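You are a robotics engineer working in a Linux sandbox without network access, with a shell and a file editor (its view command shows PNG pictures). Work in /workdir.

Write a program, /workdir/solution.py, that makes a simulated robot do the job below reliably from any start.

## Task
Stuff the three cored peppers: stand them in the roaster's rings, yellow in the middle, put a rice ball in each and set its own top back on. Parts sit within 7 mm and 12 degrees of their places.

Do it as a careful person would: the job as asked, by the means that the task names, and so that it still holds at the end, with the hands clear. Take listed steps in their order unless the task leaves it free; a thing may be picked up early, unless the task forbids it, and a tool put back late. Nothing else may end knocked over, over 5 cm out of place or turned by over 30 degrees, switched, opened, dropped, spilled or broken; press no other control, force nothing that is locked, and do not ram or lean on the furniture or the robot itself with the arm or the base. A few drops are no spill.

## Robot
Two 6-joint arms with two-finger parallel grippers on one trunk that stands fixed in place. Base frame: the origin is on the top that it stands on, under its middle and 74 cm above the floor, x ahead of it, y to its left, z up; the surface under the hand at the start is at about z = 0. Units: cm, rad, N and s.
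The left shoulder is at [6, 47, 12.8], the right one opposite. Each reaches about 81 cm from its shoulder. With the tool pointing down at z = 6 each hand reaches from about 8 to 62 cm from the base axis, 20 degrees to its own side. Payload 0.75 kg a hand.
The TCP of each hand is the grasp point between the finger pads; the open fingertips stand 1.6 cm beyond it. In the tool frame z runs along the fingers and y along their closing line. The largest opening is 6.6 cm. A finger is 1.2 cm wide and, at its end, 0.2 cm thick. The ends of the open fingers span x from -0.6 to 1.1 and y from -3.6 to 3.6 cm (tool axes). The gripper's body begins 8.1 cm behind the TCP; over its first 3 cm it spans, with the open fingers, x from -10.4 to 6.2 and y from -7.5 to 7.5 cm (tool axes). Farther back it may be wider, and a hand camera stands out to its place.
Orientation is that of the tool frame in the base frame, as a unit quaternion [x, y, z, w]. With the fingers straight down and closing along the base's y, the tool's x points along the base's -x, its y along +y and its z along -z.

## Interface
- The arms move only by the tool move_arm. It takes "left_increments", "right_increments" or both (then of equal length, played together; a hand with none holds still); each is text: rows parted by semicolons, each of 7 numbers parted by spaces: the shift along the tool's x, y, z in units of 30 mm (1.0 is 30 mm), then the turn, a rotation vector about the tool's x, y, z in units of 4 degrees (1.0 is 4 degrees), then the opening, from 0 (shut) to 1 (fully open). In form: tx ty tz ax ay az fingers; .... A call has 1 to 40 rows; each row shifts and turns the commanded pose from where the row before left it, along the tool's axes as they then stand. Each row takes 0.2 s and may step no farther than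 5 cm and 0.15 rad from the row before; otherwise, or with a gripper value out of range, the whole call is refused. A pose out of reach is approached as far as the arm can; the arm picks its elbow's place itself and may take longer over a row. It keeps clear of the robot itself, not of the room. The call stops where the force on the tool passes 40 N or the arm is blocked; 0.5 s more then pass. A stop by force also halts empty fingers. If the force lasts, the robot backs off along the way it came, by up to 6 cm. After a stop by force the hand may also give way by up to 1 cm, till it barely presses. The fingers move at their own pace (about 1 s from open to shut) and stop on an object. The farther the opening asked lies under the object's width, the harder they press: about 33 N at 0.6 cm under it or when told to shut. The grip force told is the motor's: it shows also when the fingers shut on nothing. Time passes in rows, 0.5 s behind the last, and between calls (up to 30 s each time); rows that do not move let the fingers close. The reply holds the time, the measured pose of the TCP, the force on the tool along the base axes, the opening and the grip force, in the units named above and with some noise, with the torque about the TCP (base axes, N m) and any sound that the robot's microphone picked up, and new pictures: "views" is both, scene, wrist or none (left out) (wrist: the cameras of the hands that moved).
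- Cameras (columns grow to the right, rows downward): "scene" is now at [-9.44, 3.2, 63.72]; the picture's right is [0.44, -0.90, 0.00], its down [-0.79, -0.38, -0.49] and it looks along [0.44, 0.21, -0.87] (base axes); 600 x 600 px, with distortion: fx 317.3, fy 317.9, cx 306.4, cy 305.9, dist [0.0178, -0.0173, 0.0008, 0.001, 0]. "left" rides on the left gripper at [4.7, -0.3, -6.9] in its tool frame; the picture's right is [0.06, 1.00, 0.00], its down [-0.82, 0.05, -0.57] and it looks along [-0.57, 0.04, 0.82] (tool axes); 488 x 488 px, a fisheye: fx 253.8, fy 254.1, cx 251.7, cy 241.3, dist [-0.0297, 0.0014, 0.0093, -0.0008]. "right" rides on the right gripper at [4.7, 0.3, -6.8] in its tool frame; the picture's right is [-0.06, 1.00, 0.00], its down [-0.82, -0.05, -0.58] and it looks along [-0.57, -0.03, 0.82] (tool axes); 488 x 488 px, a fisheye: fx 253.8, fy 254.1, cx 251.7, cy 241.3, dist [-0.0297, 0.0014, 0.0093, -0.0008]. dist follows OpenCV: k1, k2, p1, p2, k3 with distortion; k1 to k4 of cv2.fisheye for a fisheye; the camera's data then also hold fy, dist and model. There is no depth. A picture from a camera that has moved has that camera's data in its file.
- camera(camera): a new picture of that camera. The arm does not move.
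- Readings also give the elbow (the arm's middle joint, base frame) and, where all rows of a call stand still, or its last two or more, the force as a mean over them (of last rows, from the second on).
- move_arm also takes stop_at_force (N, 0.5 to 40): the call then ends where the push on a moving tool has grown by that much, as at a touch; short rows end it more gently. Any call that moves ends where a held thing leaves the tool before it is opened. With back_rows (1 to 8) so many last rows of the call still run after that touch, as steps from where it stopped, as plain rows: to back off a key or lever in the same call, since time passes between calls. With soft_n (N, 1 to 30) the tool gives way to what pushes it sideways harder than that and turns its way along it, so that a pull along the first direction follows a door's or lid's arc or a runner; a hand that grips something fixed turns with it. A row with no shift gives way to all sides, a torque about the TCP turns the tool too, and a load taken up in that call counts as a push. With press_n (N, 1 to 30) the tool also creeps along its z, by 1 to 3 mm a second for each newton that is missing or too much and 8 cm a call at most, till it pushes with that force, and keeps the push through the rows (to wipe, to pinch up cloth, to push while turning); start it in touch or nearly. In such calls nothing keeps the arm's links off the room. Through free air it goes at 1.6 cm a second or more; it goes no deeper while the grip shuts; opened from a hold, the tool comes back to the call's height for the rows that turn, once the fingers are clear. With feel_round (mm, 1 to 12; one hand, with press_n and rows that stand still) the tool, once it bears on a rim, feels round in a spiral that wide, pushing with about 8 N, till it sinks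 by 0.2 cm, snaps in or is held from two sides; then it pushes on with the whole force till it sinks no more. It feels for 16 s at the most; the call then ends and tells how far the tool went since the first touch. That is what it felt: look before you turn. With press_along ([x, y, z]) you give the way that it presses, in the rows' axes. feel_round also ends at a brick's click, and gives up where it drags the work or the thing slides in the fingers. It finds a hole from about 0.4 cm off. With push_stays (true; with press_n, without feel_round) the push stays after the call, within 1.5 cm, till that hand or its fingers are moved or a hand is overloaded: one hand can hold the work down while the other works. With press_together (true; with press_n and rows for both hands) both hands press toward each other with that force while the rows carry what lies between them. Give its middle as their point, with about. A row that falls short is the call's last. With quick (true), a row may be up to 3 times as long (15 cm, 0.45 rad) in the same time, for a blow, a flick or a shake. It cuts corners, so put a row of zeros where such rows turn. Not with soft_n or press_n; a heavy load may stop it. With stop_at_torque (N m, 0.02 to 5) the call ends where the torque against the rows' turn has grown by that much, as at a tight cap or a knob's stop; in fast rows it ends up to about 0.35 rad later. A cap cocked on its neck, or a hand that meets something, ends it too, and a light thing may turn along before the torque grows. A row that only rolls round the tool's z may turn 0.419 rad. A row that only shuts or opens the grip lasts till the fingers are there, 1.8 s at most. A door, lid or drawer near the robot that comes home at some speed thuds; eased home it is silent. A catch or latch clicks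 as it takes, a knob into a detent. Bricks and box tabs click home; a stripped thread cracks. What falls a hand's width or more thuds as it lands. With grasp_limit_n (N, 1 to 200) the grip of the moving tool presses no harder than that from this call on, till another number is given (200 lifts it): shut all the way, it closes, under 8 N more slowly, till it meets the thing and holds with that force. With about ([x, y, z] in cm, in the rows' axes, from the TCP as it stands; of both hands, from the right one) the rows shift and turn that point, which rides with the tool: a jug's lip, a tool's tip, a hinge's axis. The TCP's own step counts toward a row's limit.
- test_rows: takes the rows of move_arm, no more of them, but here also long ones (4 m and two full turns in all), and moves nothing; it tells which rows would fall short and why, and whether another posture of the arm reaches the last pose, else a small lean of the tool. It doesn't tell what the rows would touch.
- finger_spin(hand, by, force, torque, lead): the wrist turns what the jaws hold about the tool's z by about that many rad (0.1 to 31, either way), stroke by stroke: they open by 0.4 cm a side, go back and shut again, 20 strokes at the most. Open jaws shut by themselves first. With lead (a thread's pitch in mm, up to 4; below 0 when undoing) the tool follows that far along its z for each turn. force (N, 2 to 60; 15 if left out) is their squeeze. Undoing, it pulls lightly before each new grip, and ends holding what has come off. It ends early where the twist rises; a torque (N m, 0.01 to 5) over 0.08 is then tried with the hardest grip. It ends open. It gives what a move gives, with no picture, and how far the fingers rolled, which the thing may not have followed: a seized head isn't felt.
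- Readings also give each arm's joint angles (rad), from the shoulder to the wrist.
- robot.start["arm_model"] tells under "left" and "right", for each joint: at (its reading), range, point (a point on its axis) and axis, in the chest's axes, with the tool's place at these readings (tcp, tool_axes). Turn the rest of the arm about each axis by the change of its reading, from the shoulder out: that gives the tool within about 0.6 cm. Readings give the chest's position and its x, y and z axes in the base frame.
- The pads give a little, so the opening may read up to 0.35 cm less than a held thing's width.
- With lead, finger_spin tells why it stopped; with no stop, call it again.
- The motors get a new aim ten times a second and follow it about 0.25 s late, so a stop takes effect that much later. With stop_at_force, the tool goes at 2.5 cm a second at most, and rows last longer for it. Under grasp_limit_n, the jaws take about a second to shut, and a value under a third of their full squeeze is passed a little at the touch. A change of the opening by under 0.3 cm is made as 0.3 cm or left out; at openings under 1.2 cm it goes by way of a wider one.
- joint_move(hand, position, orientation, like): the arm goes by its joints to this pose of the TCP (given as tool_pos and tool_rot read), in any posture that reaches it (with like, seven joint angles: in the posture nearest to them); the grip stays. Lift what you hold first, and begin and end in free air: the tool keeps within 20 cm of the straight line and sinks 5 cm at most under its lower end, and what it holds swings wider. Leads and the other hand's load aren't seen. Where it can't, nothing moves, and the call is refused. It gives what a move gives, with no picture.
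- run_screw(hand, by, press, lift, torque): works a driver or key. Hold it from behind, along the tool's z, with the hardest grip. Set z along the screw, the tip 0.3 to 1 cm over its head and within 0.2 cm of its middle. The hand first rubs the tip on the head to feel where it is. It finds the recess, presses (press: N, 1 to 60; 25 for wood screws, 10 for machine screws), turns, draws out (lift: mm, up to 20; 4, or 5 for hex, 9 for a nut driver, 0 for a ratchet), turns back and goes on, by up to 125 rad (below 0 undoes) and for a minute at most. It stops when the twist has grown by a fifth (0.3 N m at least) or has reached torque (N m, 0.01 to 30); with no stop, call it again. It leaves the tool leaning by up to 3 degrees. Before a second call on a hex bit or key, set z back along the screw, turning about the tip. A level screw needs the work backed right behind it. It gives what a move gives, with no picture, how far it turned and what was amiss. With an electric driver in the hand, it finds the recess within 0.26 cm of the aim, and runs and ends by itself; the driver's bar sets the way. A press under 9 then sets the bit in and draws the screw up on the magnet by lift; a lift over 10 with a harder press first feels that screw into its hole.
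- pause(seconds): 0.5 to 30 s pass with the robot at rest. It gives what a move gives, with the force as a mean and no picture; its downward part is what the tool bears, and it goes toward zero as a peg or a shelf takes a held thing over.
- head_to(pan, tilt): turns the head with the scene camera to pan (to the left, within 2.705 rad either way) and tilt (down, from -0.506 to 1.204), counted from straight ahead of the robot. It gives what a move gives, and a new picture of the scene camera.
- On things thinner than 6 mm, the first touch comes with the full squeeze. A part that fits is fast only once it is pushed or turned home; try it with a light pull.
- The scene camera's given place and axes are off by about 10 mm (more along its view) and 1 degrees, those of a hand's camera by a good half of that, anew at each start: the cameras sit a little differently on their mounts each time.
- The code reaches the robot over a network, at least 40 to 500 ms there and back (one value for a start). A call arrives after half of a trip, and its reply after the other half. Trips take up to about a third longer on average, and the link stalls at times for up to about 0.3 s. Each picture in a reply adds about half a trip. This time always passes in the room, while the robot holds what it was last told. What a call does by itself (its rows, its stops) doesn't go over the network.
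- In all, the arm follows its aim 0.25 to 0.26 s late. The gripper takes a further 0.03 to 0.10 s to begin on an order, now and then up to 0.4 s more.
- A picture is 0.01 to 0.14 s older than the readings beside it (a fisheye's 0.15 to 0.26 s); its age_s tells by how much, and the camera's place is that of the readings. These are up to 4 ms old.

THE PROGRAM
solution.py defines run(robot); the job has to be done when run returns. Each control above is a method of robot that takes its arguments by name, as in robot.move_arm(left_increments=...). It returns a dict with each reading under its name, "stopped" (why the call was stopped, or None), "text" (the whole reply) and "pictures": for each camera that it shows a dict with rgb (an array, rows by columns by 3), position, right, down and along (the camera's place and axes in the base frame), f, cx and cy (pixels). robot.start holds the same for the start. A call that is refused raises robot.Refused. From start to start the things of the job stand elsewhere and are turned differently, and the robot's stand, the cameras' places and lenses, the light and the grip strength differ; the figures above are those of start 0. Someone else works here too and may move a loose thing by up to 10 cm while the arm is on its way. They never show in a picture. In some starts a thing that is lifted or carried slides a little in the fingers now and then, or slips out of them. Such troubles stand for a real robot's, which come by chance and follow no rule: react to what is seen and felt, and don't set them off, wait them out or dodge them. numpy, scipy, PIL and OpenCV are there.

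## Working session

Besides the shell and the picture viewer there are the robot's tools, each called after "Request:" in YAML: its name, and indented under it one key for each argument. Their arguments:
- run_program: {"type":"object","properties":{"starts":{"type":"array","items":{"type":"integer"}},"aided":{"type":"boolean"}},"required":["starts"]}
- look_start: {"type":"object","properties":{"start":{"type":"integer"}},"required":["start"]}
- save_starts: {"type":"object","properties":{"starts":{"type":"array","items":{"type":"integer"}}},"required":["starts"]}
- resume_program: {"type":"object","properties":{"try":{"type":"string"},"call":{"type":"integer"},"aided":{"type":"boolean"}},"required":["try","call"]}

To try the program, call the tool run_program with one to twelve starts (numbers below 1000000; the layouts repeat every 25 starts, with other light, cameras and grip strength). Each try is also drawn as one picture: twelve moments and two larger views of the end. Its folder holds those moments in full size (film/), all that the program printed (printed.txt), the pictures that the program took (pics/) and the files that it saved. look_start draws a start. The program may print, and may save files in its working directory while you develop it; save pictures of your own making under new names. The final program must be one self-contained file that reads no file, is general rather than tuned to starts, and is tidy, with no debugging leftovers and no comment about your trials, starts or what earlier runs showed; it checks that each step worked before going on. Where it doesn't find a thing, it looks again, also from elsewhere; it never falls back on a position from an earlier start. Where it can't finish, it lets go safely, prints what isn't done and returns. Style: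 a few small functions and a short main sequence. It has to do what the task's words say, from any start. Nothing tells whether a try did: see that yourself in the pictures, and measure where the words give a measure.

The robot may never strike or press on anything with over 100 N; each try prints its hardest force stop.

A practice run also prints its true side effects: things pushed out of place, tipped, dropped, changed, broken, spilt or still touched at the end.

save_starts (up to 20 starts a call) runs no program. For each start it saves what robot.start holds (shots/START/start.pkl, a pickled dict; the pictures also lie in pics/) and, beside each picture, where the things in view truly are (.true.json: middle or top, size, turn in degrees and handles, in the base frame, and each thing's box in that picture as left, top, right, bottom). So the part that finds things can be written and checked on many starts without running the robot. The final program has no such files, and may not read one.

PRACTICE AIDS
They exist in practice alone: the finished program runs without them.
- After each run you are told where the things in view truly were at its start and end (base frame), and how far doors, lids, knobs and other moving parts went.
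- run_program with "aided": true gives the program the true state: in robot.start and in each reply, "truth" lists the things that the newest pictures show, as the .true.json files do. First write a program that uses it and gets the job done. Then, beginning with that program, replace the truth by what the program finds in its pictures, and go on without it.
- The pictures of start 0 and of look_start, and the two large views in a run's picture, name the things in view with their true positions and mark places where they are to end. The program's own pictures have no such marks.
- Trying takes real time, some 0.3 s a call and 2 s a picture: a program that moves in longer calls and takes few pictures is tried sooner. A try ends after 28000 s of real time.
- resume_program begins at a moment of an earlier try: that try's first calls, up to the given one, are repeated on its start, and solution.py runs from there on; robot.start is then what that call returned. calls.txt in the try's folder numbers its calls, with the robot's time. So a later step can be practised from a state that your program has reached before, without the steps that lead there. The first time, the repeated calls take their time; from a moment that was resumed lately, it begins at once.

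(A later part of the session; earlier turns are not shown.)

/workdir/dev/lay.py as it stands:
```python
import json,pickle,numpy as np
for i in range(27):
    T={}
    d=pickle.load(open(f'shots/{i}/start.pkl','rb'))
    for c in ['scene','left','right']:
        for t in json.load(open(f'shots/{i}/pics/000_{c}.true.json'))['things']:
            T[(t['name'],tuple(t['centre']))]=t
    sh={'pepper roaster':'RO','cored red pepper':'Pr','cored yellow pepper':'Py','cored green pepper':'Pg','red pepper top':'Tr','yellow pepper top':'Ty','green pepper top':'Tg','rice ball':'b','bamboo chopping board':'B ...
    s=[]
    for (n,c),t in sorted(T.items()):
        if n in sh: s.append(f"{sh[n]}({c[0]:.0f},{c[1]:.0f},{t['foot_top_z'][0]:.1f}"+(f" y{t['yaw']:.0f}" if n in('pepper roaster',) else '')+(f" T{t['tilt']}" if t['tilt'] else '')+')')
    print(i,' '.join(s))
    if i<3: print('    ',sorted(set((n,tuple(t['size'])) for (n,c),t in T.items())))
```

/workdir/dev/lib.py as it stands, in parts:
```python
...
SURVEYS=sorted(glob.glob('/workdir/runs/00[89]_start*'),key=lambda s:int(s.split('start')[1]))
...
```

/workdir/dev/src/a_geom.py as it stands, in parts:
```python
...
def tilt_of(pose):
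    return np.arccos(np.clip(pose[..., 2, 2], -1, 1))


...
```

```bash
cd /workdir; cat dev/src/g_job.py
```

```text
# ---------------------------------------------------------------- the job

# Tool poses (x, y, z, then yaw, pitch and lean in degrees) that show the arm's work area from many sides.
ROUND = [shift(x, y, z) @ turn(Z, yaw * DEG) @ turn(Y, pitch * DEG) @ turn(X, lean * DEG) @ DOWN
         for x, y, z, yaw, pitch, lean in (
             (41, 31, 20, -90, 30, 0), (27, 46, 18, -120, 20, -20), (27, 52, 19, -75, 30, -10),
             (41, 51, 20, -90, 20, 20), (47, 46, 17, 10, -10, 0), (49, 45, 20, 150, 20, 0),
             (25, 14, 15, 105, 40, 0), (38, 5, 17, 90, 30, 10), (22, 4, 20, -15, 20, -30),
             (12, 17, 21, -75, 10, 10), (12, 20, 18, 150, 40, -30), (29, 8, 19, -180, 20, -10))]
QUARTERS = turn(Z, np.arange(4) * np.pi / 2)
NEARBY = {'pepper': [0.5, 0.5, 0.1, 0.03, 0.03, 0.3], 'top': [0.5, 0.5, 0.1, 0.03, 0.03, 0.3],
          'ball': [0.5, 0.5, 0.04, 0.001, 0.001, 0.001], 'roaster': [1, 1, 0.03, 0.003, 0.003, 0.2]}
IN_HAND = {'pepper': [0.4, 0.4, 0.4, 0.2, 0.2, 0.2], 'top': [0.2, 0.2, 0.2, 0.06, 0.06, 0.2],
           'ball': [0.2, 0.2, 0.1, 0.001, 0.001, 0.001]}


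def misfit(thing, place):
    """How far a thing's middle is from a place's axis, how far above it, and by what angle it is off."""
    pose = inv(place) @ thing.pose
    middle = pose @ [0, 0, MIDDLE[thing.kind], 1]
    turned = (yaw_of(pose) + np.pi / 4) % (np.pi / 2) - np.pi / 4
    return np.hypot(*middle[:2]), pose[2, 3], np.hypot(tilt_of(pose), turned)


class Job:
    """What is known about the table, and the steps of the work."""

    def __init__(self, robot):
        self.robot, self.arm = robot, Arm(robot)
        self.things, self.room, self.views = [], [], []
        self.table, self.scene_table, self.scene_nudge = None, None, np.zeros(6)
        self.held, self.grip = None, None
        self.spurned = []

    # ------------------------------------------------------------ what is where

    def get(self, kind, colour=None):
        return next((t for t in self.things if t.kind == kind and colour in (None, t.colour)), None)

    def rings(self, colour):
        """Places in the roaster that are right for this pepper and not taken by another."""
        places = self.get('roaster').pose @ shift(RING_SPACING * np.array([0] if colour == 'yellow' else [-1, 1]), z=PAN_FLOOR)
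        others = [t for t in self.things if t.kind == 'pepper' and t.colour != colour and t is not self.held]
        return np.array([p for p in places if all(misfit(t, p)[0] > 2 for t in others)] or places)

    def mouth(self, colour):
        pepper = self.get('pepper', colour).pose
        return shift(*pepper[:3, 3]) @ turn(Z, yaw_of(pepper)) @ shift(z=PEPPER_HEIGHT)

    def filling(self, pepper):
        """The rice ball that lies in this pepper, if any."""
        seat = (pepper.pose @ [0, 0, BALL_SEAT, 1])[:3]
        return next((t for t in self.things if t.kind == 'ball' and norm(t.middle - seat) < 1.6), None)

    def in_place(self, thing, within=0.4, angle=7 * DEG):
        if thing is None or thing is self.held:
            return False
        if thing.kind == 'ball':
            return any(self.filling(t) is thing for t in self.things if t.kind == 'pepper')
        if thing.kind == 'top' and not self.get('pepper', thing.colour):
            return False
        places = self.rings(thing.colour) if thing.kind == 'pepper' else [self.mouth(thing.colour)]
        return any(aside < within and abs(above) < 0.6 and turned < angle
                   for aside, above, turned in (misfit(thing, place) for place in places))

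    def lacking(self):
        """Kind and colour of the things that have not been found."""
        wanted = [('roaster', 'blue'), *itertools.product(('pepper', 'top'), COLOURS)]
        balls = sum(t.kind == 'ball' for t in self.things)
        return [w for w in wanted if not self.get(*w)] + [('ball', 'rice')] * (3 - balls)

    def space(self, opening=None, ignoring=(), height=None):
        """The arm's surroundings; with a height, everything below it counts as taken."""
        low = [s for t in self.things if t is not self.held and t not in ignoring for s in t.solids]
        load = None
        if self.held and self.held not in ignoring:
            spheres = LOAD_SPHERES[self.held.kind]
            load = np.c_[moved(self.grip, spheres[:, :3]), spheres[:, 3]]
        return Space(self.arm.calibration, self.room + [HEAD_POLE], low + ([floor(height)] if height else []),
                     self.arm.width if opening is None else opening, load)

    # ------------------------------------------------------------ looking

    def look(self):
        picture = self.arm.picture()
        if self.held:
            self.held.pose = self.arm.tool @ self.grip
        return View(picture, self.table, self.arm.joints, self.arm.width, self.arm.calibration)

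    def overview(self):
        picture = self.robot.camera(camera='scene')['pictures']['scene']
        if self.scene_table is None:
            self.scene_table = table_colour([picture])
        view = View(picture, self.scene_table, self.arm.joints, self.arm.width, self.arm.calibration)
        view.nudge = self.scene_nudge
        view.place(self.arm.calibration)
        return view

    def look_from(self, tool):
        """Go there, keeping well above whatever may lie about, and take a picture."""
        self.arm.travel(tool, self.space(height=8))
        view = self.look()
        if self.held:
            view.cover(moved(self.held.pose, SURFACE[self.held.kind]), 25)
        return view

    def look_at(self, spot, count, used=()):
        views = list(used)
        for _ in range(count):
            views.append(self.look_from(viewpoint(self.space(height=8), self.arm.joints, spot, views, self.held)))
        return views

    def get_bearings(self):
        """Make a round of pictures, calibrate on them, and find the room and the things."""
        shots = []
        for tool in ROUND:
            self.arm.travel(tool, self.space(height=8))
            shots.append((self.arm.picture(), self.arm.joints, self.arm.width))
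        self.table = table_colour([picture for picture, _, _ in shots])
        views = [View(picture, self.table, joints, width, self.arm.calibration) for picture, joints, width in shots]
        views.append(self.overview())
        roaster = sight_roaster(views)
        calibration = calibrate(self.arm.calibration, views, [roaster], (4, 4, 3, 2, 1, 0.5))
        room = find_room(views)
        calibration = calibrate(calibration, views, search_all(views, [roaster], room, 0, slack=4), (2, 1.2, 0.6, 0.3))
        things = search_all(views, [roaster], room, 3)
        calibration = calibrate(calibration, views, things, (0.4, 0.2, 0.15))
        if len(things) < 6 or min(agreement(views, things), agreement(views, [roaster])) < 0.55:
            raise Trouble('the pictures of the round do not agree')
        self.arm.calibration, self.scene_nudge = calibration, views[-1].nudge
        self.things, self.room, self.views = things, find_room(views), views
        self.clear_up_doubts()

    def survey(self):
        """Look over the table again, first near the hand, and if need be everywhere."""
        self.views = []
        near = np.sort(np.argsort([norm((tool - self.arm.tool)[:3, 3]) for tool in ROUND])[:4])
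        for stage in (near, np.setdiff1d(np.arange(len(ROUND)), near)):
            self.views += [self.look_from(ROUND[k]) for k in stage] + [self.overview()]
            self.recheck(self.views)
            if not self.lacking():
                break
        self.clear_up_doubts()

    def recheck(self, views):
        """Keep the things that these views confirm or cannot show, and search them for the rest."""
        roaster = self.get('roaster')
        before = roaster.pose
        if not self.confirm(roaster, views):
            roaster.pose = sight_roaster(views).pose
            if fit(roaster, views, [], RESTING, (3, 2, 1, 0.5, 0.25, 0.15)) < 0.35:
                roaster.pose = before
                raise Trouble('the roaster is not found')
            change = min((roaster.pose @ half @ inv(before) for half in QUARTERS[::2]), key=lambda c: abs(yaw_of(c)))
            for thing in self.things:
                if thing not in (roaster, self.held) and (abs((inv(before) @ thing.pose)[:2, 3]) < PAN_HALF).all():
                    thing.pose = change @ thing.pose
        for thing in sorted(self.things, key=lambda t: t.kind == 'ball'):
            if thing not in (roaster, self.held) and not self.confirm(thing, views):
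                self.things.remove(thing)
        self.things = search_all(views, self.things, self.room, 3)

    def confirm(self, thing, views):
        """Refit a thing where it is believed to be; false if the views show that it is not there."""
        others = [s for t in self.things if t is not thing and t.kind != 'roaster' for s in t.solids]
        if thing.kind == 'ball' and self.in_place(thing):
            return grains_at(views, thing, [s for t in self.things if t.kind == 'top' for s in t.solids]) is not False
        near = best_views(views, thing.middle, self.room + others * (thing.kind == 'ball'), 6)
        if sum(m.expected for m in matches(near, thing, self.things, 0.2)) < 14:
            return True
        before = thing.pose
        if fit(thing, near, self.things, NEARBY[thing.kind]) > 0.42:
            return True
        thing.pose = before
        return False

    def clear_up_doubts(self):
        """Take a closer look at what was seen poorly, and at anything that might be a missing thing."""
        for _ in range(2):
            unsure = [t for t in self.things if t.kind != 'roaster' and t is not self.held and not t.sure]
            for thing in unsure:
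                seen = best_views(self.views, thing.middle, self.room)
                thing.sure = sum(norm(v.eye - thing.middle) < 32 for v in seen) >= (3 if tilt_of(thing.pose) > 0.5 else 2)
            spots = [t.middle for t in unsure if not t.sure]
            self.things = [t for t in self.things if t not in unsure or t.sure]
            for colour in {colour for _, colour in self.lacking()} - {t.colour for t in unsure if not t.sure}:
                spots += unexplained(votes(self.views, [colour], SEARCH_HEIGHTS, self.room)[colour], colour, self.things)[:2]
            if not spots:
                return
            for spot in spots:
                self.views += self.look_at(spot, 3)
            self.things = search_all(self.views, self.things, self.room, 3)

    def track(self, thing, views):
        """Measure a thing afresh from close by."""
        before = thing.pose
        share = fit(thing, views, self.things, NEARBY[thing.kind], (1.0, 0.5, 0.25, 0.15))
        note('track', thing, before, share)
        if share < 0.42 or norm((thing.pose - before)[:3, 3]) > 1.5:
            thing.pose = before
            raise Trouble(f'the {thing.name} is not where it was')

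    def check_hold(self):
        """Look how the held thing lies in the fingers now; gives the picture."""
        view, thing = self.look(), self.held
        low, high = GRIP_WIDTH[thing.kind]
        if not low < self.arm.width < high:
            raise Trouble(f'the {thing.name} is not held')
        before = thing.pose
        share = fit(thing, [view], self.things, IN_HAND[thing.kind], (1.0, 0.6, 0.3, 0.2, 0.15))
        note('hold', thing, before, share)
        if share < 0.35:
            thing.pose = before
        self.grip = inv(self.arm.tool) @ thing.pose
        return view

    # ------------------------------------------------------------ picking and placing

    def goals(self, thing):
        """The poses in which a thing may be let go at its place, and how much each is disliked."""
        if thing.kind == 'pepper':
            return (self.rings(thing.colour)[:, None] @ QUARTERS).reshape(-1, 4, 4), 0
        if thing.kind == 'top':
            return self.mouth(thing.colour) @ QUARTERS, 0
        height, around = grid((0.75, 1.1, 1.5), np.arange(12) * np.pi / 6)
        return self.mouth(self.next_empty().colour) @ shift(z=height) @ turn(Z, around), 2 * (height - 0.75)

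    def next_empty(self):
        return next((p for p in (self.get('pepper', colour) for colour in COLOURS) if not self.filling(p)), None)

    def rests(self, thing):
        """Poses on a bare part of the table in which a thing can be set down, to be taken anew."""
        spots = bare_spots(self.views, self.space(ignoring=[thing]).solids)
        around = turn(Z, np.arange(12) * np.pi / 6)
        poses = [spot @ around @ shift(z=BALL_RADIUS * (thing.kind == 'ball')) for spot in spots]
        dislike = [np.zeros(12 * len(spots))]
        for spot in spots * (thing.kind == 'pepper' and tilt_of(thing.pose) > 45 * DEG):
            x, y = SHOULDER[:2] - spot[:2, 3]
            lying = spot @ turn(Z, np.arctan2(y, x)) @ shift(z=2.55) @ turn(Y, 81 * DEG) @ shift(z=-MIDDLE['pepper'])
            poses.append(lying @ QUARTERS)
            dislike.append(np.full(4, 3.5))
        return np.concatenate(poses), np.concatenate(dislike)

    def plan(self, thing):
        """The grasp with which to take a thing: to its place if that can be done, else to a rest."""
        space = self.space(APPROACH_OPENING[thing.kind], [thing, *self.riders(thing)])
        grasp, cost = best_transfer(space, thing, *self.goals(thing), self.spurned)
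        if cost > 7:
            other, other_cost = best_transfer(space, thing, *self.rests(thing), self.spurned)
            if other_cost + 4 < cost:
                grasp, cost = other, other_cost
        if grasp is None:
            raise Trouble(f'no way to take the {thing.name}')
        note('plan', thing, grasp, cost)
        return grasp

    def riders(self, thing):
        """What lies in or on a pepper."""
        if thing.kind != 'pepper':
            return []
        top = self.get('top', thing.colour)
        return [t for t in (self.filling(thing), top if self.in_place(top, 1.5, np.pi) else None) if t]

    def pick(self, thing):
        arm, grasp = self.arm, self.plan(thing)
        arm.travel(thing.pose @ grasp @ shift(z=-BACK_OFF), self.space(height=1.2))
        self.track(thing, [self.look()])
        self.spurned.append(thing.pose @ grasp)
        arm.set_opening(APPROACH_OPENING[thing.kind])
        arm.settle(thing.pose @ grasp @ shift(z=-BACK_OFF + 1), 2)
        arm.slide(thing.pose @ grasp)
        arm.settle(thing.pose @ grasp)
        self.track(thing, [self.look()])
        arm.settle(thing.pose @ grasp, 2)
        if norm(step_between(arm.tool, thing.pose @ grasp)[:3]) > 0.45:
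            raise Trouble(f'the hand does not get to the {thing.name}')
        arm.set_opening(0, grasp_limit_n=GRIP_FORCE[thing.kind])
        self.held, self.grip = thing, inv(arm.tool) @ thing.pose
        arm.slide(shift(z=LIFT) @ arm.tool)
        self.check_hold()
        self.spurned.pop()

    def choose(self):
        """Where to let the held thing go: gives a function for that pose, and the thing that it depends on."""
        thing = self.held
        space = self.space(min(self.arm.width + 0.8, FULL_OPENING), [thing, *self.riders(thing)])
        goals, dislike = self.goals(thing)
        tools = goals @ inv(self.grip)
        cost = effort(space, tools) + dislike + 0.1 * abs(self.arm.calibration.joints(tools) - self.arm.joints).sum(1)
        if cost.min() < 7:
            support = self.get('roaster') if thing.kind == 'pepper' else (
                self.next_empty() if thing.kind == 'ball' else self.get('pepper', thing.colour))
            return lambda: self.goals(thing)[0][np.argmin(cost)], support
        rests, dislike = self.rests(thing)
        cost = effort(space, rests @ inv(self.grip)) + dislike
        if not np.isfinite(cost.min()):
            raise Trouble(f'nowhere to set the {thing.name} down')
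        return lambda: rests[np.argmin(cost)], None

    def put(self):
        arm, thing = self.arm, self.held
        goal, support = self.choose()
        space = self.space(height=1.2)
        if support:
            self.go_to_sight(goal(), space)
            self.track(support, [self.check_hold()])
        arm.travel(shift(z=LIFT * (1 if thing.kind == 'pepper' else 0.5)) @ goal() @ inv(self.grip), space, 1.5)
        self.check_hold()
        arm.slide(shift(z=0.7) @ goal() @ inv(self.grip))
        arm.settle(shift(z=0.7) @ goal() @ inv(self.grip))
        self.check_hold()
        arm.settle(shift(z=0.08) @ goal() @ inv(self.grip), 2)
        note('put', thing, goal(), step_between(arm.tool @ self.grip, goal()))
        arm.set_opening(arm.width + (0.7 if thing.kind == 'ball' else 1.4))
        thing.pose, self.held = goal(), None
        if support and thing.kind == 'ball':
            thing.pose = shift(*(support.pose @ [0, 0, BALL_SEAT, 1])[:3])
        arm.slide(arm.tool @ shift(z=-BACK_OFF))
        arm.set_opening(FULL_OPENING)
        self.inspect(thing)

    def go_to_sight(self, goal, space):
        """Bring the held thing near its goal, so that the camera sees the goal past it."""
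        tool = goal @ inv(self.grip)
        tool[:3, 3] = goal[:3, 3] + [0, 0, RING_HEIGHT * (self.held.kind == 'pepper')]
        aside, ahead = grid((5.2, 3, 0), (9, 11, 14))
        tools = tool @ shift(-aside, 0, -ahead)
        free = space.clearance(self.arm.calibration.joints(tools))
        self.arm.travel(tools[np.argmax(np.minimum(free, 1.0))], space, 2.0)

    def inspect(self, thing):
        """See how a thing that was just let go has come to rest."""
        views = self.look_at(thing.middle + [0, 0, 2 * (thing.kind == 'ball')], 1 + (thing.kind == 'top'), [self.look()])
        if thing.kind == 'ball' and self.in_place(thing):
            if not grains_at(views, thing, []):
                self.things.remove(thing)
                raise Trouble('the rice ball is not in the pepper')
        else:
            self.track(thing, views)

    def next_thing(self):
        """What has to be moved next, or None when all is in place."""
        for kind in ('pepper', 'ball', 'top'):
            if kind == 'ball':
                due = [t for t in self.things if t.kind == 'ball' and not self.in_place(t)] or [None]
                due = due if self.next_empty() else []
            else:
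                due = [t for t in (self.get(kind, colour) for colour in COLOURS) if not self.in_place(t)]
            if any(due):
                return max(filter(None, due), key=lambda t: tilt_of(t.pose) > 45 * DEG)
            if due:
                raise Trouble(f'a {kind} is not found')
        return None

    def back_off(self):
        """After a mishap: find out whether the thing is still held, and get the hand up and clear."""
        arm = self.arm
        if self.held:
            arm.send([arm.command] * 6)
            low, high = GRIP_WIDTH[self.held.kind]
            if not low < arm.width < high:
                self.things.remove(self.held)
                self.held = None
        if not self.held:
            arm.set_opening(arm.width + 0.8)
        if arm.tool[2, 3] < 13:
            ways = np.stack([shift(z=LIFT) @ arm.tool, arm.tool @ shift(z=-BACK_OFF)][::1 if self.held else -1])
            arm.slide(ways[np.argmax(np.minimum(self.space().clearance(arm.calibration.joints(ways)), 0.3))])
        if not self.held:
            arm.set_opening(FULL_OPENING)

    def final_check(self):
        """Look at the filled roaster from three sides; true if everything still sits right."""
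        self.recheck(self.look_at(self.get('roaster').middle + [0, 0, 5], 3))
        return self.next_thing() is None

    def undone(self):
        peppers = [self.get('pepper', colour) for colour in COLOURS]
        return [f'{colour} pepper: {what}' for colour, pepper in zip(COLOURS, peppers) for what, done in (
            ('not in its ring', self.in_place(pepper, 0.7, 12 * DEG)),
            ('no rice ball', pepper and self.filling(pepper)),
            ('top not on', self.in_place(self.get('top', colour), 0.7, 12 * DEG))) if not done]


def work(job):
    """Move one thing after another, looking over the table again after any mishap."""
    mishaps, upset = 0, False
    for _ in range(40):
        try:
            if upset:
                job.back_off()
            if not job.things:
                job.get_bearings()
            elif upset:
                job.survey()
            upset = False
            if not job.held:
                thing = job.next_thing()
                if thing is None:
                    if job.final_check():
                        return
                    continue
                job.pick(thing)
            job.put()
        except (Trouble, job.robot.Refused) as trouble:
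            print(f'Looking again: {trouble}')
            mishaps, upset = mishaps + 1, True
            if mishaps > 6:
                return


def run(robot):
    robot.joint_move(hand='right', position=[32, -42, 25], orientation=[0, 1, 0, 0])
    job = Job(robot)
    work(job)
    print('Not done: ' + '; '.join(job.undone()) if job.undone() else 'Done.')
```

```bash
cd /workdir; cat dev/lib.py dev/t7.py; cat solution.py; ls runs; cat dev/mont.py
```

```text
import pickle,glob,time,sys
for f in sorted(glob.glob('/workdir/dev/src/[a-z]_*.py')): exec(compile(open(f).read(),f,'exec'))
np.set_printoptions(precision=2,suppress=True,linewidth=200)
SURVEYS=sorted(glob.glob('/workdir/runs/00[89]_start*'),key=lambda s:int(s.split('start')[1]))
def jo(r): return np.delete(r['left_joint angles'],2)
def load(d):
    L=pickle.load(open(d+'/log.pkl','rb')); H=[l[1] for l in L if l[0]=='hand']; S=L[-1][1]; c=Calibration()
    tb=table_colour([h['pictures']['left'] for h in H]); V=[View(h['pictures']['left'],tb,jo(h),h['left_grip_width'],c) for h in H]
    p=S['pictures']['scene']; V.append(View(p,table_colour([p]),jo(H[-1]),6.6,c))
    T={}
    for l in L:
        for t in l[1].get('truth',[]): T[t['name'],tuple(t['centre'])]=t
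    return V,list(T.values())
def truething(t):
    n=t['name']; P=shift(*t['centre'][:2],t['foot_top_z'][0])@turn(Z,t['yaw']*DEG)
    if n=='pepper roaster': return Thing('roaster','blue',P)
    if n.startswith('cored'): return Thing('pepper',n.split()[1],P)
    if n.endswith('pepper top'): return Thing('top',n.split()[0],P)
    if n=='rice ball': return Thing('ball','rice',shift(*t['centre']))
def draw(v,things,k=1.5,reach=.15):
    im=v.picture['rgb'][...,::-1].astype(np.float32)*1.3; im[...,0]+=50*(v.free<.5); im=cv2.resize(im.clip(0,255).astype(np.uint8),None,fx=k,fy=k,interpolation=cv2.INTER_CUBIC)
    for t in things:
        if (v.inverse@t.pose)[2,3]>1:
          for _,p,_ in outlines(v,t):
            for q in v.pixels(moved(t.pose,p)): cv2.circle(im,tuple(((q+.5)*k).clip(-99,9999).astype(int)),1,(255,255,255),-1)
        for m in matches([v],t,things,reach):
            for q in m.found: cv2.circle(im,tuple(((q+.5)*k).astype(int)),1,(255,0,255),-1)
    return im
def gauge(A,B):
    a,b=A[:,:2]-A[:,:2].mean(0),B[:,:2]-B[:,:2].mean(0); th=np.arctan2((a[:,0]*b[:,1]-a[:,1]*b[:,0]).sum(),(a*b).sum())
    return shift(*B[:,:2].mean(0))@turn(Z,th)@shift(*-A[:,:2].mean(0))
def solved(s):
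    d=[x for x in SURVEYS if x.endswith(f'start{s}')][0]; V,T=load(d); cv,S,N=pickle.load(open('/workdir/dev/cal.pkl','rb'))[d]; c=Calibration(cv)
    for v,n in zip(V,N): v.nudge=n; v.place(c)
    return V,T,c,[Thing(*x) for x in S]
def crop(v,t,S,size=200):
    q=v.pixels(t.middle[None])[0]; k=size/(7.5 if t.kind!='ball' else 5.5)/(v.picture['f']/norm(v.eye-t.middle)); A=np.array([[k,0,size/2-k*q[0]],[0,k,size/2-k*q[1]]])
    im=cv2.warpAffine(cv2.convertScaleAbs(v.picture['rgb'][...,::-1],alpha=1.4),A,(size,size),flags=cv2.INTER_CUBIC)
    for _,p,_ in outlines(v,t):
        for q in v.pixels(moved(t.pose,p)): cv2.circle(im,tuple((A@[*q,1]).round().clip(-99,999).astype(int)),1,(255,255,255),-1)
    for m in matches([v],t,S,.15):
        for q in m.found: cv2.circle(im,tuple((A@[*q,1]).round().astype(int)),1,(255,0,255),-1)
    return im
def note(*a): pass
from lib import *
class Rb: start={'left_joint angles':[.4,-.27,0,1.8,0,1.6,.4],'left_grip_width':6.6}
def note(tag,t,g,c):
    T=t.pose@g; print(f' {t.colour[0]}{t.kind[0]}:{c:.1f}/{180-tilt_of(T)/DEG:.0f}',end='')
for d in SURVEYS:
    V,T,c,S=solved(int(d.split('start')[1])); j=Job(Rb); j.arm.calibration=c; j.things=S; j.room=find_room(V); j.views=V; print(d[-7:],end=''); t0=time.time()
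    for k in range(12):
        t=j.next_thing()
        if t is None: break
        try: g=j.plan(t)
        except Trouble as e: print(' FAIL',e,t.middle,end=''); t.pose=j.goals(t)[0][0]; continue
        j.held=t; j.grip=inv(g); q=c.joints(shift(z=LIFT)@t.pose@g); j.arm.reply={'left_joint angles':np.insert(q,2,0),'left_grip_width':{'pepper':5.1,'top':1.2,'ball':3.1}[t.kind]}
        goal,sup=j.choose(); G=goal(); print(f'>{180-tilt_of(G@g)/DEG:.0f}'+('' if sup else f'(rest {G[:2,3]} {tilt_of(G)/DEG:.0f})'),end='')
        try: j.space(height=1.2).route(q,c.joints(shift(z=LIFT)@G@g))
        except Trouble: print('NOROUTE',end='')
        t.pose=G if t.kind!='ball' or not sup else shift(*(sup.pose@[0,0,BALL_SEAT,1])[:3]); j.held=None
    print(f' {time.time()-t0:.0f}s')
import pickle
for f in ('a_geom','b_kin','e_free','f_arm'): exec(open(f'/workdir/dev/src/{f}.py').read())
np.set_printoptions(precision=1,suppress=True,linewidth=200)
ROUND=[[41,31,20,-90,30,0],[27,46,18,-120,20,-20],[27,52,19,-75,30,-10],[41,51,20,-90,20,20],[47,46,17,10,-10,0],[49,45,20,150,20,0],[25,14,15,105,40,0],[38,5,17,90,30,10],[22,4,20,-15,20,-30],[12,17,21,-75,10,10],[12,20,18,150,40,-30],[29,8,19,-180,20,-10]]
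def run(robot):
    log=[('start',robot.start)]
    robot.joint_move(hand='right',position=[32,-42,25],orientation=[0,1,0,0])
    log.append(('scene',robot.camera(camera='scene')))
    arm=Arm(robot)
    tall=[solid(box((-50,100),(59,100),(0,100))),solid(box((67,100),(-100,100),(0,100))),HEAD_POLE,solid(np.r_[box((46,70),(-15,40),(0,)),box((56,70),(-15,40),(27,))])]
    space=Space(arm.calibration,tall,[solid(box((-50,100),(-100,100),(-9,8)))],6.6)
    miss=[]
    for x,y,z,yaw,pitch,lean in ROUND:
        T=shift(x,y,z)@turn(Z,yaw*DEG)@turn(Y,pitch*DEG)@turn(X,lean*DEG)@DOWN
        arm.travel(T,space); a=norm(step_between(arm.tool,T)[:3])*10
        pass
        arm.picture(); log.append(('hand',arm.reply)); miss.append((round(a),round(norm(step_between(arm.tool,T)[:3])*10)))
    log.append(('scene',robot.camera(camera='scene')))
    pass
    pickle.dump(log,open('log.pkl','wb'))
003_start1
004_start0
005_start0
006_start0
007_start0
007_start7
008_start1
008_start20
009_start12
009_start14
009_start16
009_start17
009_start19
009_start24
009_start3
009_start5
009_start6
import pickle,cv2,numpy as np,sys
L=pickle.load(open(sys.argv[1]+'/log.pkl','rb')); ims=[l[1]['pictures']['left']['rgb'] for l in L if l[0]=='hand']
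cv2.imwrite('t.png',cv2.resize(np.vstack([np.hstack(ims[i:i+4]) for i in (0,4,8)])[...,::-1],None,fx=.8,fy=.8,interpolation=cv2.INTER_AREA))
```

```bash
cd /workdir/dev; python - <<'E'
p='src/g_job.py'; s=open(p).read()
s=s.replace("""        for spot in spots * (thing.kind == 'pepper' and tilt_of(thing.pose) > 45 * DEG):
""","""        for spot in spots if thing.kind == 'pepper' and tilt_of(thing.pose) > 45 * DEG else []:
""")
open(p,'w').write(s)
p='t7.py'; s=open(p).read()
s=s.replace("for d in SURVEYS:","import lib; lib.note=note\nfor d in SURVEYS:")
open(p,'w').write(s)
E
timeout 500 python t7.py
```

```text
_start1 yp:6.6/42>40 rp:1.3/9>10 gp:2.1/20>20 rb:2.4/10>10 rb:2.6/20>20 rb:2.4/10>10 yt:0.1/2>0 rt:0.1/0>0 gt:0.6/12>20 2s
_start3 yp:0.6/1>0 rp:0.6/1>0 gp:4.8/30>30 rb:1.7/0>0 rb:2.2/10>10 rb:1.6/0>0 yt:0.5/5>20 rt:0.3/4>10 gt:0.3/9>10 2s
_start5 yp:0.6/0>0 rp:0.7/1>0 gp:0.7/0>0 rb:3.0/20>20 rb:2.5/20>20 rb:4.0/30>30 yt:0.5/10>10 rt:0.1/3>0 gt:0.7/20>20 1s
_start6 rp:5.4/20>16(rest [ 1.21 11.06] 81) rp:5.0/22>60 yp:0.6/1>0 gp:0.6/1>0 rb:2.0/10>10 rb:2.1/10>10 rb:1.9/10>10 yt:0.1/0>0 rt:0.2/0>0 gt:1.2/21>30 2s
start12 yp:1.0/10>10 rp:1.6/20>20 gp:1.0/0>0 rb:1.6/0>0 rb:1.6/0>0 rb:1.6/0>0 yt:0.1/0>0 rt:0.2/3>0 gt:0.1/2>0 3s
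start14 rp:6.7/29>29(rest [17.52  0.72] 81) rp:3.9/31>50 yp:0.7/0>0 gp:0.6/0>0 rb:2.0/10>10 rb:2.4/20>20 rb:1.9/10>10 yt:0.2/0>0 rt:1.5/16>30 gt:0.1/1>0 2s
start16 FAIL no way to take the green pepper [ 8.49 61.74  3.78] yp:0.6/0>0 rp:0.6/0>0 rb:1.6/0>0 rb:1.6/0>0 rb:1.6/0>0 yt:0.2/1>0 rt:0.7/9>20 gt:0.1/2>0 3s
start17 yp:0.6/0>0 rp:2.2/20>20 gp:1.6/20>20 rb:3.4/30>30 rb:2.5/20>20 rb:1.9/10>10 yt:0.3/10>10 rt:0.5/3>20 gt:0.3/12>10 1s
start19 FAIL no way to take the green pepper [57.93 55.58  2.58] yp:1.0/10>10 rp:0.7/1>0 rb:2.0/10>10 rb:1.6/0>0 rb:3.2/30>30 yt:0.1/4>0 rt:0.9/7>20 gt:0.1/0>0 2s
start20 yp:0.6/0>0 rp:0.6/0>0 gp:3.5/27>50 rb:2.5/20>20 rb:1.9/10>10 rb:3.6/30>30 yt:0.7/8>20 rt:0.2/2>0 gt:0.2/0>0 1s
start24 yp:1.5/20>20 rp:0.8/10>10 gp:0.6/0>0 rb:3.3/30>30 rb:1.9/10>10 rb:2.2/10>10 yt:0.2/1>0 rt:0.4/8>10 gt:0.1/2>0 2s
```

```bash
cd /workdir; cat > dev/devsol.py <<'E'
import pickle,glob,time,traceback
for f in sorted(glob.glob('/workdir/dev/src/[a-z]_*.py')): exec(compile(open(f).read(),f,'exec'))
np.set_printoptions(precision=2,suppress=True,linewidth=200)
LOG=[]; JOB=[]
_run=run; _init=Job.__init__
def __init(self,robot): _init(self,robot); JOB.append(self)
Job.__init__=__init
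class Spy:
    def __init__(s,r): s.r=r; s.start=r.start; s.Refused=r.Refused; s.n=0; s.t=0; s.last=r.start
    def __getattr__(s,k):
        def f(**a):
            s.n+=1; out=getattr(s.r,k)(**a); s.t=out.get('time',s.t); s.last=out
            LOG.append(('call',s.n,k,{x:y for x,y in a.items() if 'incr' not in x},{x:y for x,y in out.items() if x!='text' or out.get('stopped')}))
            return out
        return f
def state():
    j=JOB[-1]; return dict(things=[(t.kind,t.colour,t.pose.copy()) for t in j.things],held=j.things.index(j.held) if j.held in j.things else None,grip=j.grip,cal=j.arm.calibration.values,table=j.table,room=j.room,scene_nudge=j.scene_nudge,scene_table=j.scene_table)
def note(tag,thing=None,a=None,b=None):
    j=JOB[-1]; LOG.append(('note',j.robot.n,tag,j.things.index(thing) if thing in j.things else None,a,b,state(),j.robot.t))
_print=print
def print(*a): LOG.append(('print',JOB[-1].robot.n if JOB else 0,' '.join(map(str,a)),state() if JOB else None)); _print(f'[{JOB[-1].robot.n}]',*a)
def run(robot):
    spy=Spy(robot)
    try: _run(spy)
    except Exception: _print(traceback.format_exc()[-900:])
    finally: _print(f't={spy.t:.0f} calls={spy.n} cpu={time.process_time():.0f}'); pickle.dump(LOG,open('log.pkl','wb'))
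E
cp dev/devsol.py solution.py; python dev/lay.py | head -60
```

```text
0 BD(33,42,0.0) Pg(42,24,0.0) Pr(32,44,1.0) Py(32,28,0.0) Tg(18,38,-0.2 T15) RO(24,11,0.0 y180) Tr(23,26,0.0) b(28,-6,0.5) b(35,-3,0.5) b(42,-3,0.5) Ty(23,50,1.0)
     [('bamboo chopping board', (18.5, 27.0, 1.0)), ('cored green pepper', (5.4, 5.4, 5.5)), ('cored red pepper', (5.4, 5.4, 5.5)), ('cored yellow pepper', (5.4, 5.5, 5.5)), ('green pepper top', (5.3, 5.3, 3.9)), ('green pepper wedge', (3.4, 1.5, 2.6)), ('leaflet', (42.0, 19.3, 26.5)), ('oblong plate', (9.5, 23.5, 1.1)), ('pepper roaster', (27.5, 10.8, 3.3)), ('red pepper top', (5.3, 5.3, 3.9)), ('red pepper wedge', (3.4, 1.5, 2.6)), ('rice ball', (3.4, 3.4, 3.6)), ('yellow pepper top', (5.3, 5.3, 3.9)), ('yellow pepper wedge', (3.4, 1.5, 2.6))]
1 Pg(27,56,0.0) Pr(20,46,1.0) Py(14,33,-1.4 T81) Tg(37,53,-0.2 T15) RO(28,17,0.0 y158) Tr(54,44,0.0) b(19,-12,0.5) b(26,-10,0.5) b(32,-10,0.5) Ty(39,36,1.0)
     [('cored green pepper', (5.4, 5.4, 5.5)), ('cored red pepper', (5.4, 5.4, 5.5)), ('cored yellow pepper', (5.4, 5.5, 5.5)), ('freezer caddy', (22.6, 11.2, 2.2)), ('green pepper top', (5.3, 5.3, 3.9)), ('green pepper wedge', (3.4, 1.5, 2.6)), ('leaflet', (42.0, 19.3, 26.5)), ('orange pepper wedge', (3.4, 1.5, 2.7)), ('pepper roaster', (27.5, 10.8, 3.3)), ('red pepper top', (5.3, 5.3, 3.9)), ('rice ball', (3.4, 3.4, 3.6)), ('small white chopping board', (16.0, 24.0, 1.0)), ('yellow pepper top', (5.3, 5.3, 3.9))]
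2 BD(33,42,0.0) Pg(31,56,0.0) Pr(43,36,1.0) Py(21,35,1.0) Tg(60,43,0.0) RO(27,18,0.0 y178) Tr(52,52,0.0) b(18,1,0.5) b(25,-2,0.5) b(30,-6,0.5) Ty(3,32,0.0)
     [('bamboo chopping board', (18.5, 27.0, 1.0)), ('cored green pepper', (5.4, 5.4, 5.5)), ('cored red pepper', (5.4, 5.4, 5.5)), ('cored yellow pepper', (5.4, 5.5, 5.5)), ('green pepper top', (5.3, 5.3, 3.9)), ('green pepper wedge', (3.4, 1.5, 2.6)), ('leaflet', (42.0, 19.3, 26.5)), ('oblong plate', (9.5, 23.5, 1.1)), ('pepper roaster', (27.5, 10.8, 3.3)), ('red pepper top', (5.3, 5.3, 3.9)), ('red pepper wedge', (3.4, 1.5, 2.6)), ('rice ball', (3.4, 3.4, 3.6)), ('yellow pepper top', (5.3, 5.3, 3.9)), ('yellow pepper wedge', (3.4, 1.5, 2.6))]
3 Pg(16,58,0.0) Pr(43,28,0.0) Py(22,33,0.0) Tg(30,37,0.0 T20) RO(22,16,0.0 y-168) Tr(54,47,-0.2 T13) b(26,-2,0.5) b(33,-1,0.5) b(40,-3,0.5) Ty(23,47,0.0 T15)
4 BD(33,42,0.0) Pg(37,44,1.0) Pr(44,55,0.0) Py(21,49,1.0) Tg(53,42,0.0) RO(33,18,0.0 y-90) Tr(13,15,0.0) b(27,-4,0.5) b(34,-3,0.5) b(41,-4,0.5) Ty(6,33,0.0)
5 BD(38,46,0.0) Pg(43,47,1.0) Pr(48,39,1.0) Py(20,20,0.0) Tg(65,49,0.0) RO(39,15,0.0 y-68) Tr(29,47,1.0) b(33,-9,0.5) b(40,-8,0.5) b(47,-8,0.5) Ty(15,31,0.0)
6 BD(37,43,0.0) Pg(31,24,0.0) Pr(56,43,-1.4 T81) Py(32,41,1.0) Tg(38,54,-0.2 T11) RO(35,11,0.0 y-170) Tr(42,24,0.0) b(17,-9,0.5) b(24,-6,0.5) b(31,-6,0.5) Ty(13,20,0.0)
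7 BD(35,44,0.0) Pg(25,59,0.0) Pr(24,44,1.0) Py(11,29,0.0) Tg(56,45,0.0) RO(32,20,0.0 y-157) Tr(47,59,0.0) b(28,-1,0.5) b(35,-0,0.5) b(42,-1,0.5) Ty(35,49,1.0)
8 BD(36,49,0.0) Pg(40,60,-0.3 T9) Pr(60,50,0.0) Py(42,13,0.0) Tg(45,52,1.0) RO(33,29,0.0 y0) Tr(33,18,0.0) b(31,-3,0.5) b(38,-3,0.5) b(45,-5,0.5) Ty(22,46,1.0)
9 BD(33,42,0.0) Pg(43,55,0.0) Pr(42,26,0.0) Py(24,42,1.0) Tg(21,25,0.0) RO(32,16,0.0 y-90) Tr(13,14,0.0) b(18,-6,0.5) b(25,-6,0.5) b(32,-7,0.5) Ty(33,42,1.0)
10 BD(38,47,0.0) Pg(18,55,0.0) Pr(41,41,1.0) Py(22,26,0.0) Tg(65,48,0.0) RO(39,20,0.0 y-96) Tr(30,52,1.0) b(26,-8,0.5) b(33,-6,0.5) b(40,-5,0.5) Ty(38,52,1.0)
11 BD(31,42,0.0) Pg(35,53,0.0) Pr(32,37,1.0) Py(29,4,0.0) Tg(46,51,-0.2 T12) RO(27,22,0.0 y9) Tr(19,48,1.0) b(22,-12,0.5) b(28,-10,0.5) b(35,-9,0.5) Ty(57,41,0.0)
12 Pg(58,60,0.0) Pr(48,68,0.0) Py(20,43,0.0) Tg(40,53,1.0) RO(36,28,0.0 y-12) Tr(19,57,1.0) b(21,9,0.5) b(27,7,0.5) b(33,2,0.5) Ty(41,43,0.0)
13 BD(33,42,0.0) Pg(26,57,0.0) Pr(52,45,0.0) Py(11,17,0.0) Tg(43,26,0.0) RO(31,16,0.0 y-89) Tr(18,34,-0.1 T16) b(14,-11,0.5) b(21,-8,0.5) b(28,-7,0.5) Ty(34,38,1.0)
14 BD(34,49,0.0) Pg(45,42,1.0) Pr(30,62,-0.5 T82) Py(46,24,0.0) Tg(46,54,1.0) RO(25,19,0.0 y-6) Tr(19,45,0.0 T14) b(26,-7,0.5) b(33,-5,0.5) b(40,-5,0.5) Ty(19,33,0.0)
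15 Pg(23,33,0.0) Pr(58,49,0.0) Py(36,40,1.0) Tg(28,45,1.0) RO(33,14,0.0 y16) Tr(20,56,0.0) b(29,-7,0.5) b(36,-5,0.5) b(43,-4,0.5) Ty(37,50,1.0)
16 BD(32,51,0.0) Pg(8,62,0.0) Pr(40,31,0.0) Py(36,17,0.0) Tg(41,55,1.0) RO(16,20,0.0 y16) Tr(16,57,-0.1 T12) b(20,-0,0.5) b(27,2,0.5) b(34,2,0.5) Ty(22,44,1.0)
17 BD(38,42,0.0) Pg(30,55,0.0) Pr(66,41,0.0) Py(24,7,0.0) Tg(42,46,1.0) RO(40,15,0.0 y-74) Tr(23,46,-0.2 T17) b(22,-8,0.5) b(28,-9,0.5) b(35,-12,0.5) Ty(19,33,0.0)
18 Pg(29,55,0.0) Pr(12,28,0.0) Py(44,57,-1.4 T81) Tg(38,26,0.0) RO(31,10,0.0 y5) Tr(25,38,1.0) b(20,-8,0.5) b(27,-6,0.5) b(34,-5,0.5) Ty(28,22,0.0)
19 Pg(58,54,-1.4 T81) Pr(47,43,1.0) Py(20,47,0.0) Tg(42,22,0.0) RO(23,21,0.0 y-122) Tr(24,59,-0.1 T12) b(27,-3,0.5) b(33,-5,0.5) b(39,-9,0.5) Ty(42,51,1.0)
20 BD(37,43,0.0) Pg(28,56,-0.5 T23) Pr(19,18,0.0) Py(24,28,0.0) Tg(47,13,0.0) RO(36,17,0.0 y-89) Tr(48,50,1.0) b(28,-5,0.5) b(35,-7,0.5) b(40,-11,0.5) Ty(21,47,0.0 T12)
21 BD(33,42,0.0) Pg(17,23,0.0) Pr(8,26,0.0) Py(34,39,1.0) Tg(42,17,0.0) RO(29,16,0.0 y-98) Tr(19,51,-0.2 T16) b(21,-14,0.5) b(27,-10,0.5) b(34,-9,0.5) Ty(37,48,1.0)
22 BD(33,42,0.0) Pg(25,56,0.0) Pr(23,38,1.0) Py(10,19,0.0) Tg(53,46,0.0) RO(34,16,0.0 y90) Tr(43,38,1.0) b(28,-9,0.5) b(35,-7,0.5) b(42,-8,0.5) Ty(14,33,0.0)
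23 BD(33,42,0.0) Pg(43,56,0.0) Pr(7,30,0.0) Py(32,48,1.0) Tg(35,25,0.0) RO(16,22,0.0 y-175) Tr(30,39,1.0) b(20,-14,0.5) b(26,-9,0.5) b(32,-6,0.5) Ty(58,44,0.0)
24 BD(37,46,0.0) Pg(43,23,0.0) Pr(14,27,0.0) Py(2,29,0.0) Tg(38,39,1.0) RO(32,16,0.0 y-89) Tr(25,53,1.0) b(19,-8,0.5) b(26,-9,0.5) b(32,-13,0.5) Ty(37,51,1.0)
25 BD(33,42,0.0) Pg(42,24,0.0) Pr(32,44,1.0) Py(32,28,0.0) Tg(18,38,-0.2 T15) RO(24,11,0.0 y180) Tr(23,26,0.0) b(28,-6,0.5) b(35,-3,0.5) b(42,-3,0.5) Ty(23,50,1.0)
26 BD(33,42,0.0) Pg(27,56,0.0) Pr(20,46,1.0) Py(14,33,-1.4 T81) Tg(37,53,-0.2 T15) RO(28,17,0.0 y158) Tr(54,44,0.0) b(19,-12,0.5) b(26,-10,0.5) b(32,-10,0.5) Ty(39,36,1.0)
```

Request:
run_program:
  starts: [12]
  aided: true

```text
start 12: the program ran to its end; ended at 1489 s after 655 calls; force stops 0; side effects: none; picture: runs/010_start12/film.png
truly, at the start (base frame, cm): pepper roaster middle [35.8, 28.5, 1.6], turned -12.0 degrees; cored red pepper middle [47.8, 68.5, 2.8], turned -41.0 degrees; rice ball middle [20.7, 9.2, 2.3], turned -120.0 degrees; red pepper top middle [19.0, 57.4, 3.0], turned 21.0 degrees; cored yellow pepper middle [20.4, 42.7, 2.8], turned -174.0 degrees; rice ball middle [27.3, 6.6, 2.3], turned -50.0 degrees; yellow pepper top middle [40.8, 43.1, 2.0], turned 150.0 degrees; cored green pepper middle [58.2, 59.9, 2.8], turned 4.0 degrees; rice ball middle [32.8, 2.2, 2.3], turned 20.0 degrees; green pepper top middle [40.3, 53.3, 3.0], turned -95.0 degrees; mixed pepper tub middle [43.3, -55.6, 2.7], turned -90.0 degrees; freezer caddy middle [35.8, -37.1, 1.1], turned -90.0 degrees; green pepper tub middle [29.8, -55.6, 2.7], turned -90.0 degrees; leaflet middle [63.2, -37.1, 13.3], turned -90.0 degrees; orange pepper wedge middle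 [37.3, -18.6, 2.3], turned 70.0 degrees; green pepper wedge middle [45.1, -18.2, 2.3], turned -120.0 degrees
truly, at the end (base frame, cm): pepper roaster middle [35.8, 28.5, 1.6], turned -12.0 degrees; cored red pepper middle [44.0, 26.8, 3.2], turned -100.0 degrees; rice ball middle [44.0, 27.0, 3.0], turned -71.0 degrees; red pepper top middle [19.0, 57.4, 3.0], turned 21.0 degrees; cored yellow pepper middle [35.4, 28.6, 3.2], turned -8.0 degrees; yellow pepper top middle [35.3, 28.6, 7.9], turned -10.0 degrees; cored green pepper middle [27.9, 30.3, 3.2], turned -102.0 degrees; rice ball middle [27.9, 30.3, 3.0], turned 35.0 degrees; green pepper top middle [40.3, 53.3, 3.0], turned -95.0 degrees; leaflet middle [62.9, 31.5, 13.3], turned -89.0 degrees; freezer caddy middle [35.8, -37.1, 1.1], turned -90.0 degrees; green pepper tub middle [29.8, -55.6, 2.7], turned -90.0 degrees; mixed pepper tub middle [43.3, -55.6, 2.7], turned -90.0 degrees; bamboo chopping board middle [31.0, 59.8, 0.5], turned -96.0 degrees; green pepper wedge middle [29.8, -18.4, 2.3], turned -75.0 degrees; orange pepper wedge middle [37.3, -18.6, 2.3], turned 70.0 degrees
[546] Looking again: the yellow pepper is not where it was
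[595] Looking again: the yellow pepper is not where it was
[607] Looking again: the roaster is not in sight
[619] Looking again: the roaster is not in sight
[631] Looking again: the roaster is not in sight
[643] Looking again: the roaster is not in sight
[655] Looking again: the roaster is not in sight
[655] Not done: yellow pepper: no rice ball; yellow pepper: top not on; red pepper: top not on; green pepper: top not on
t=1489 calls=655 cpu=36
```

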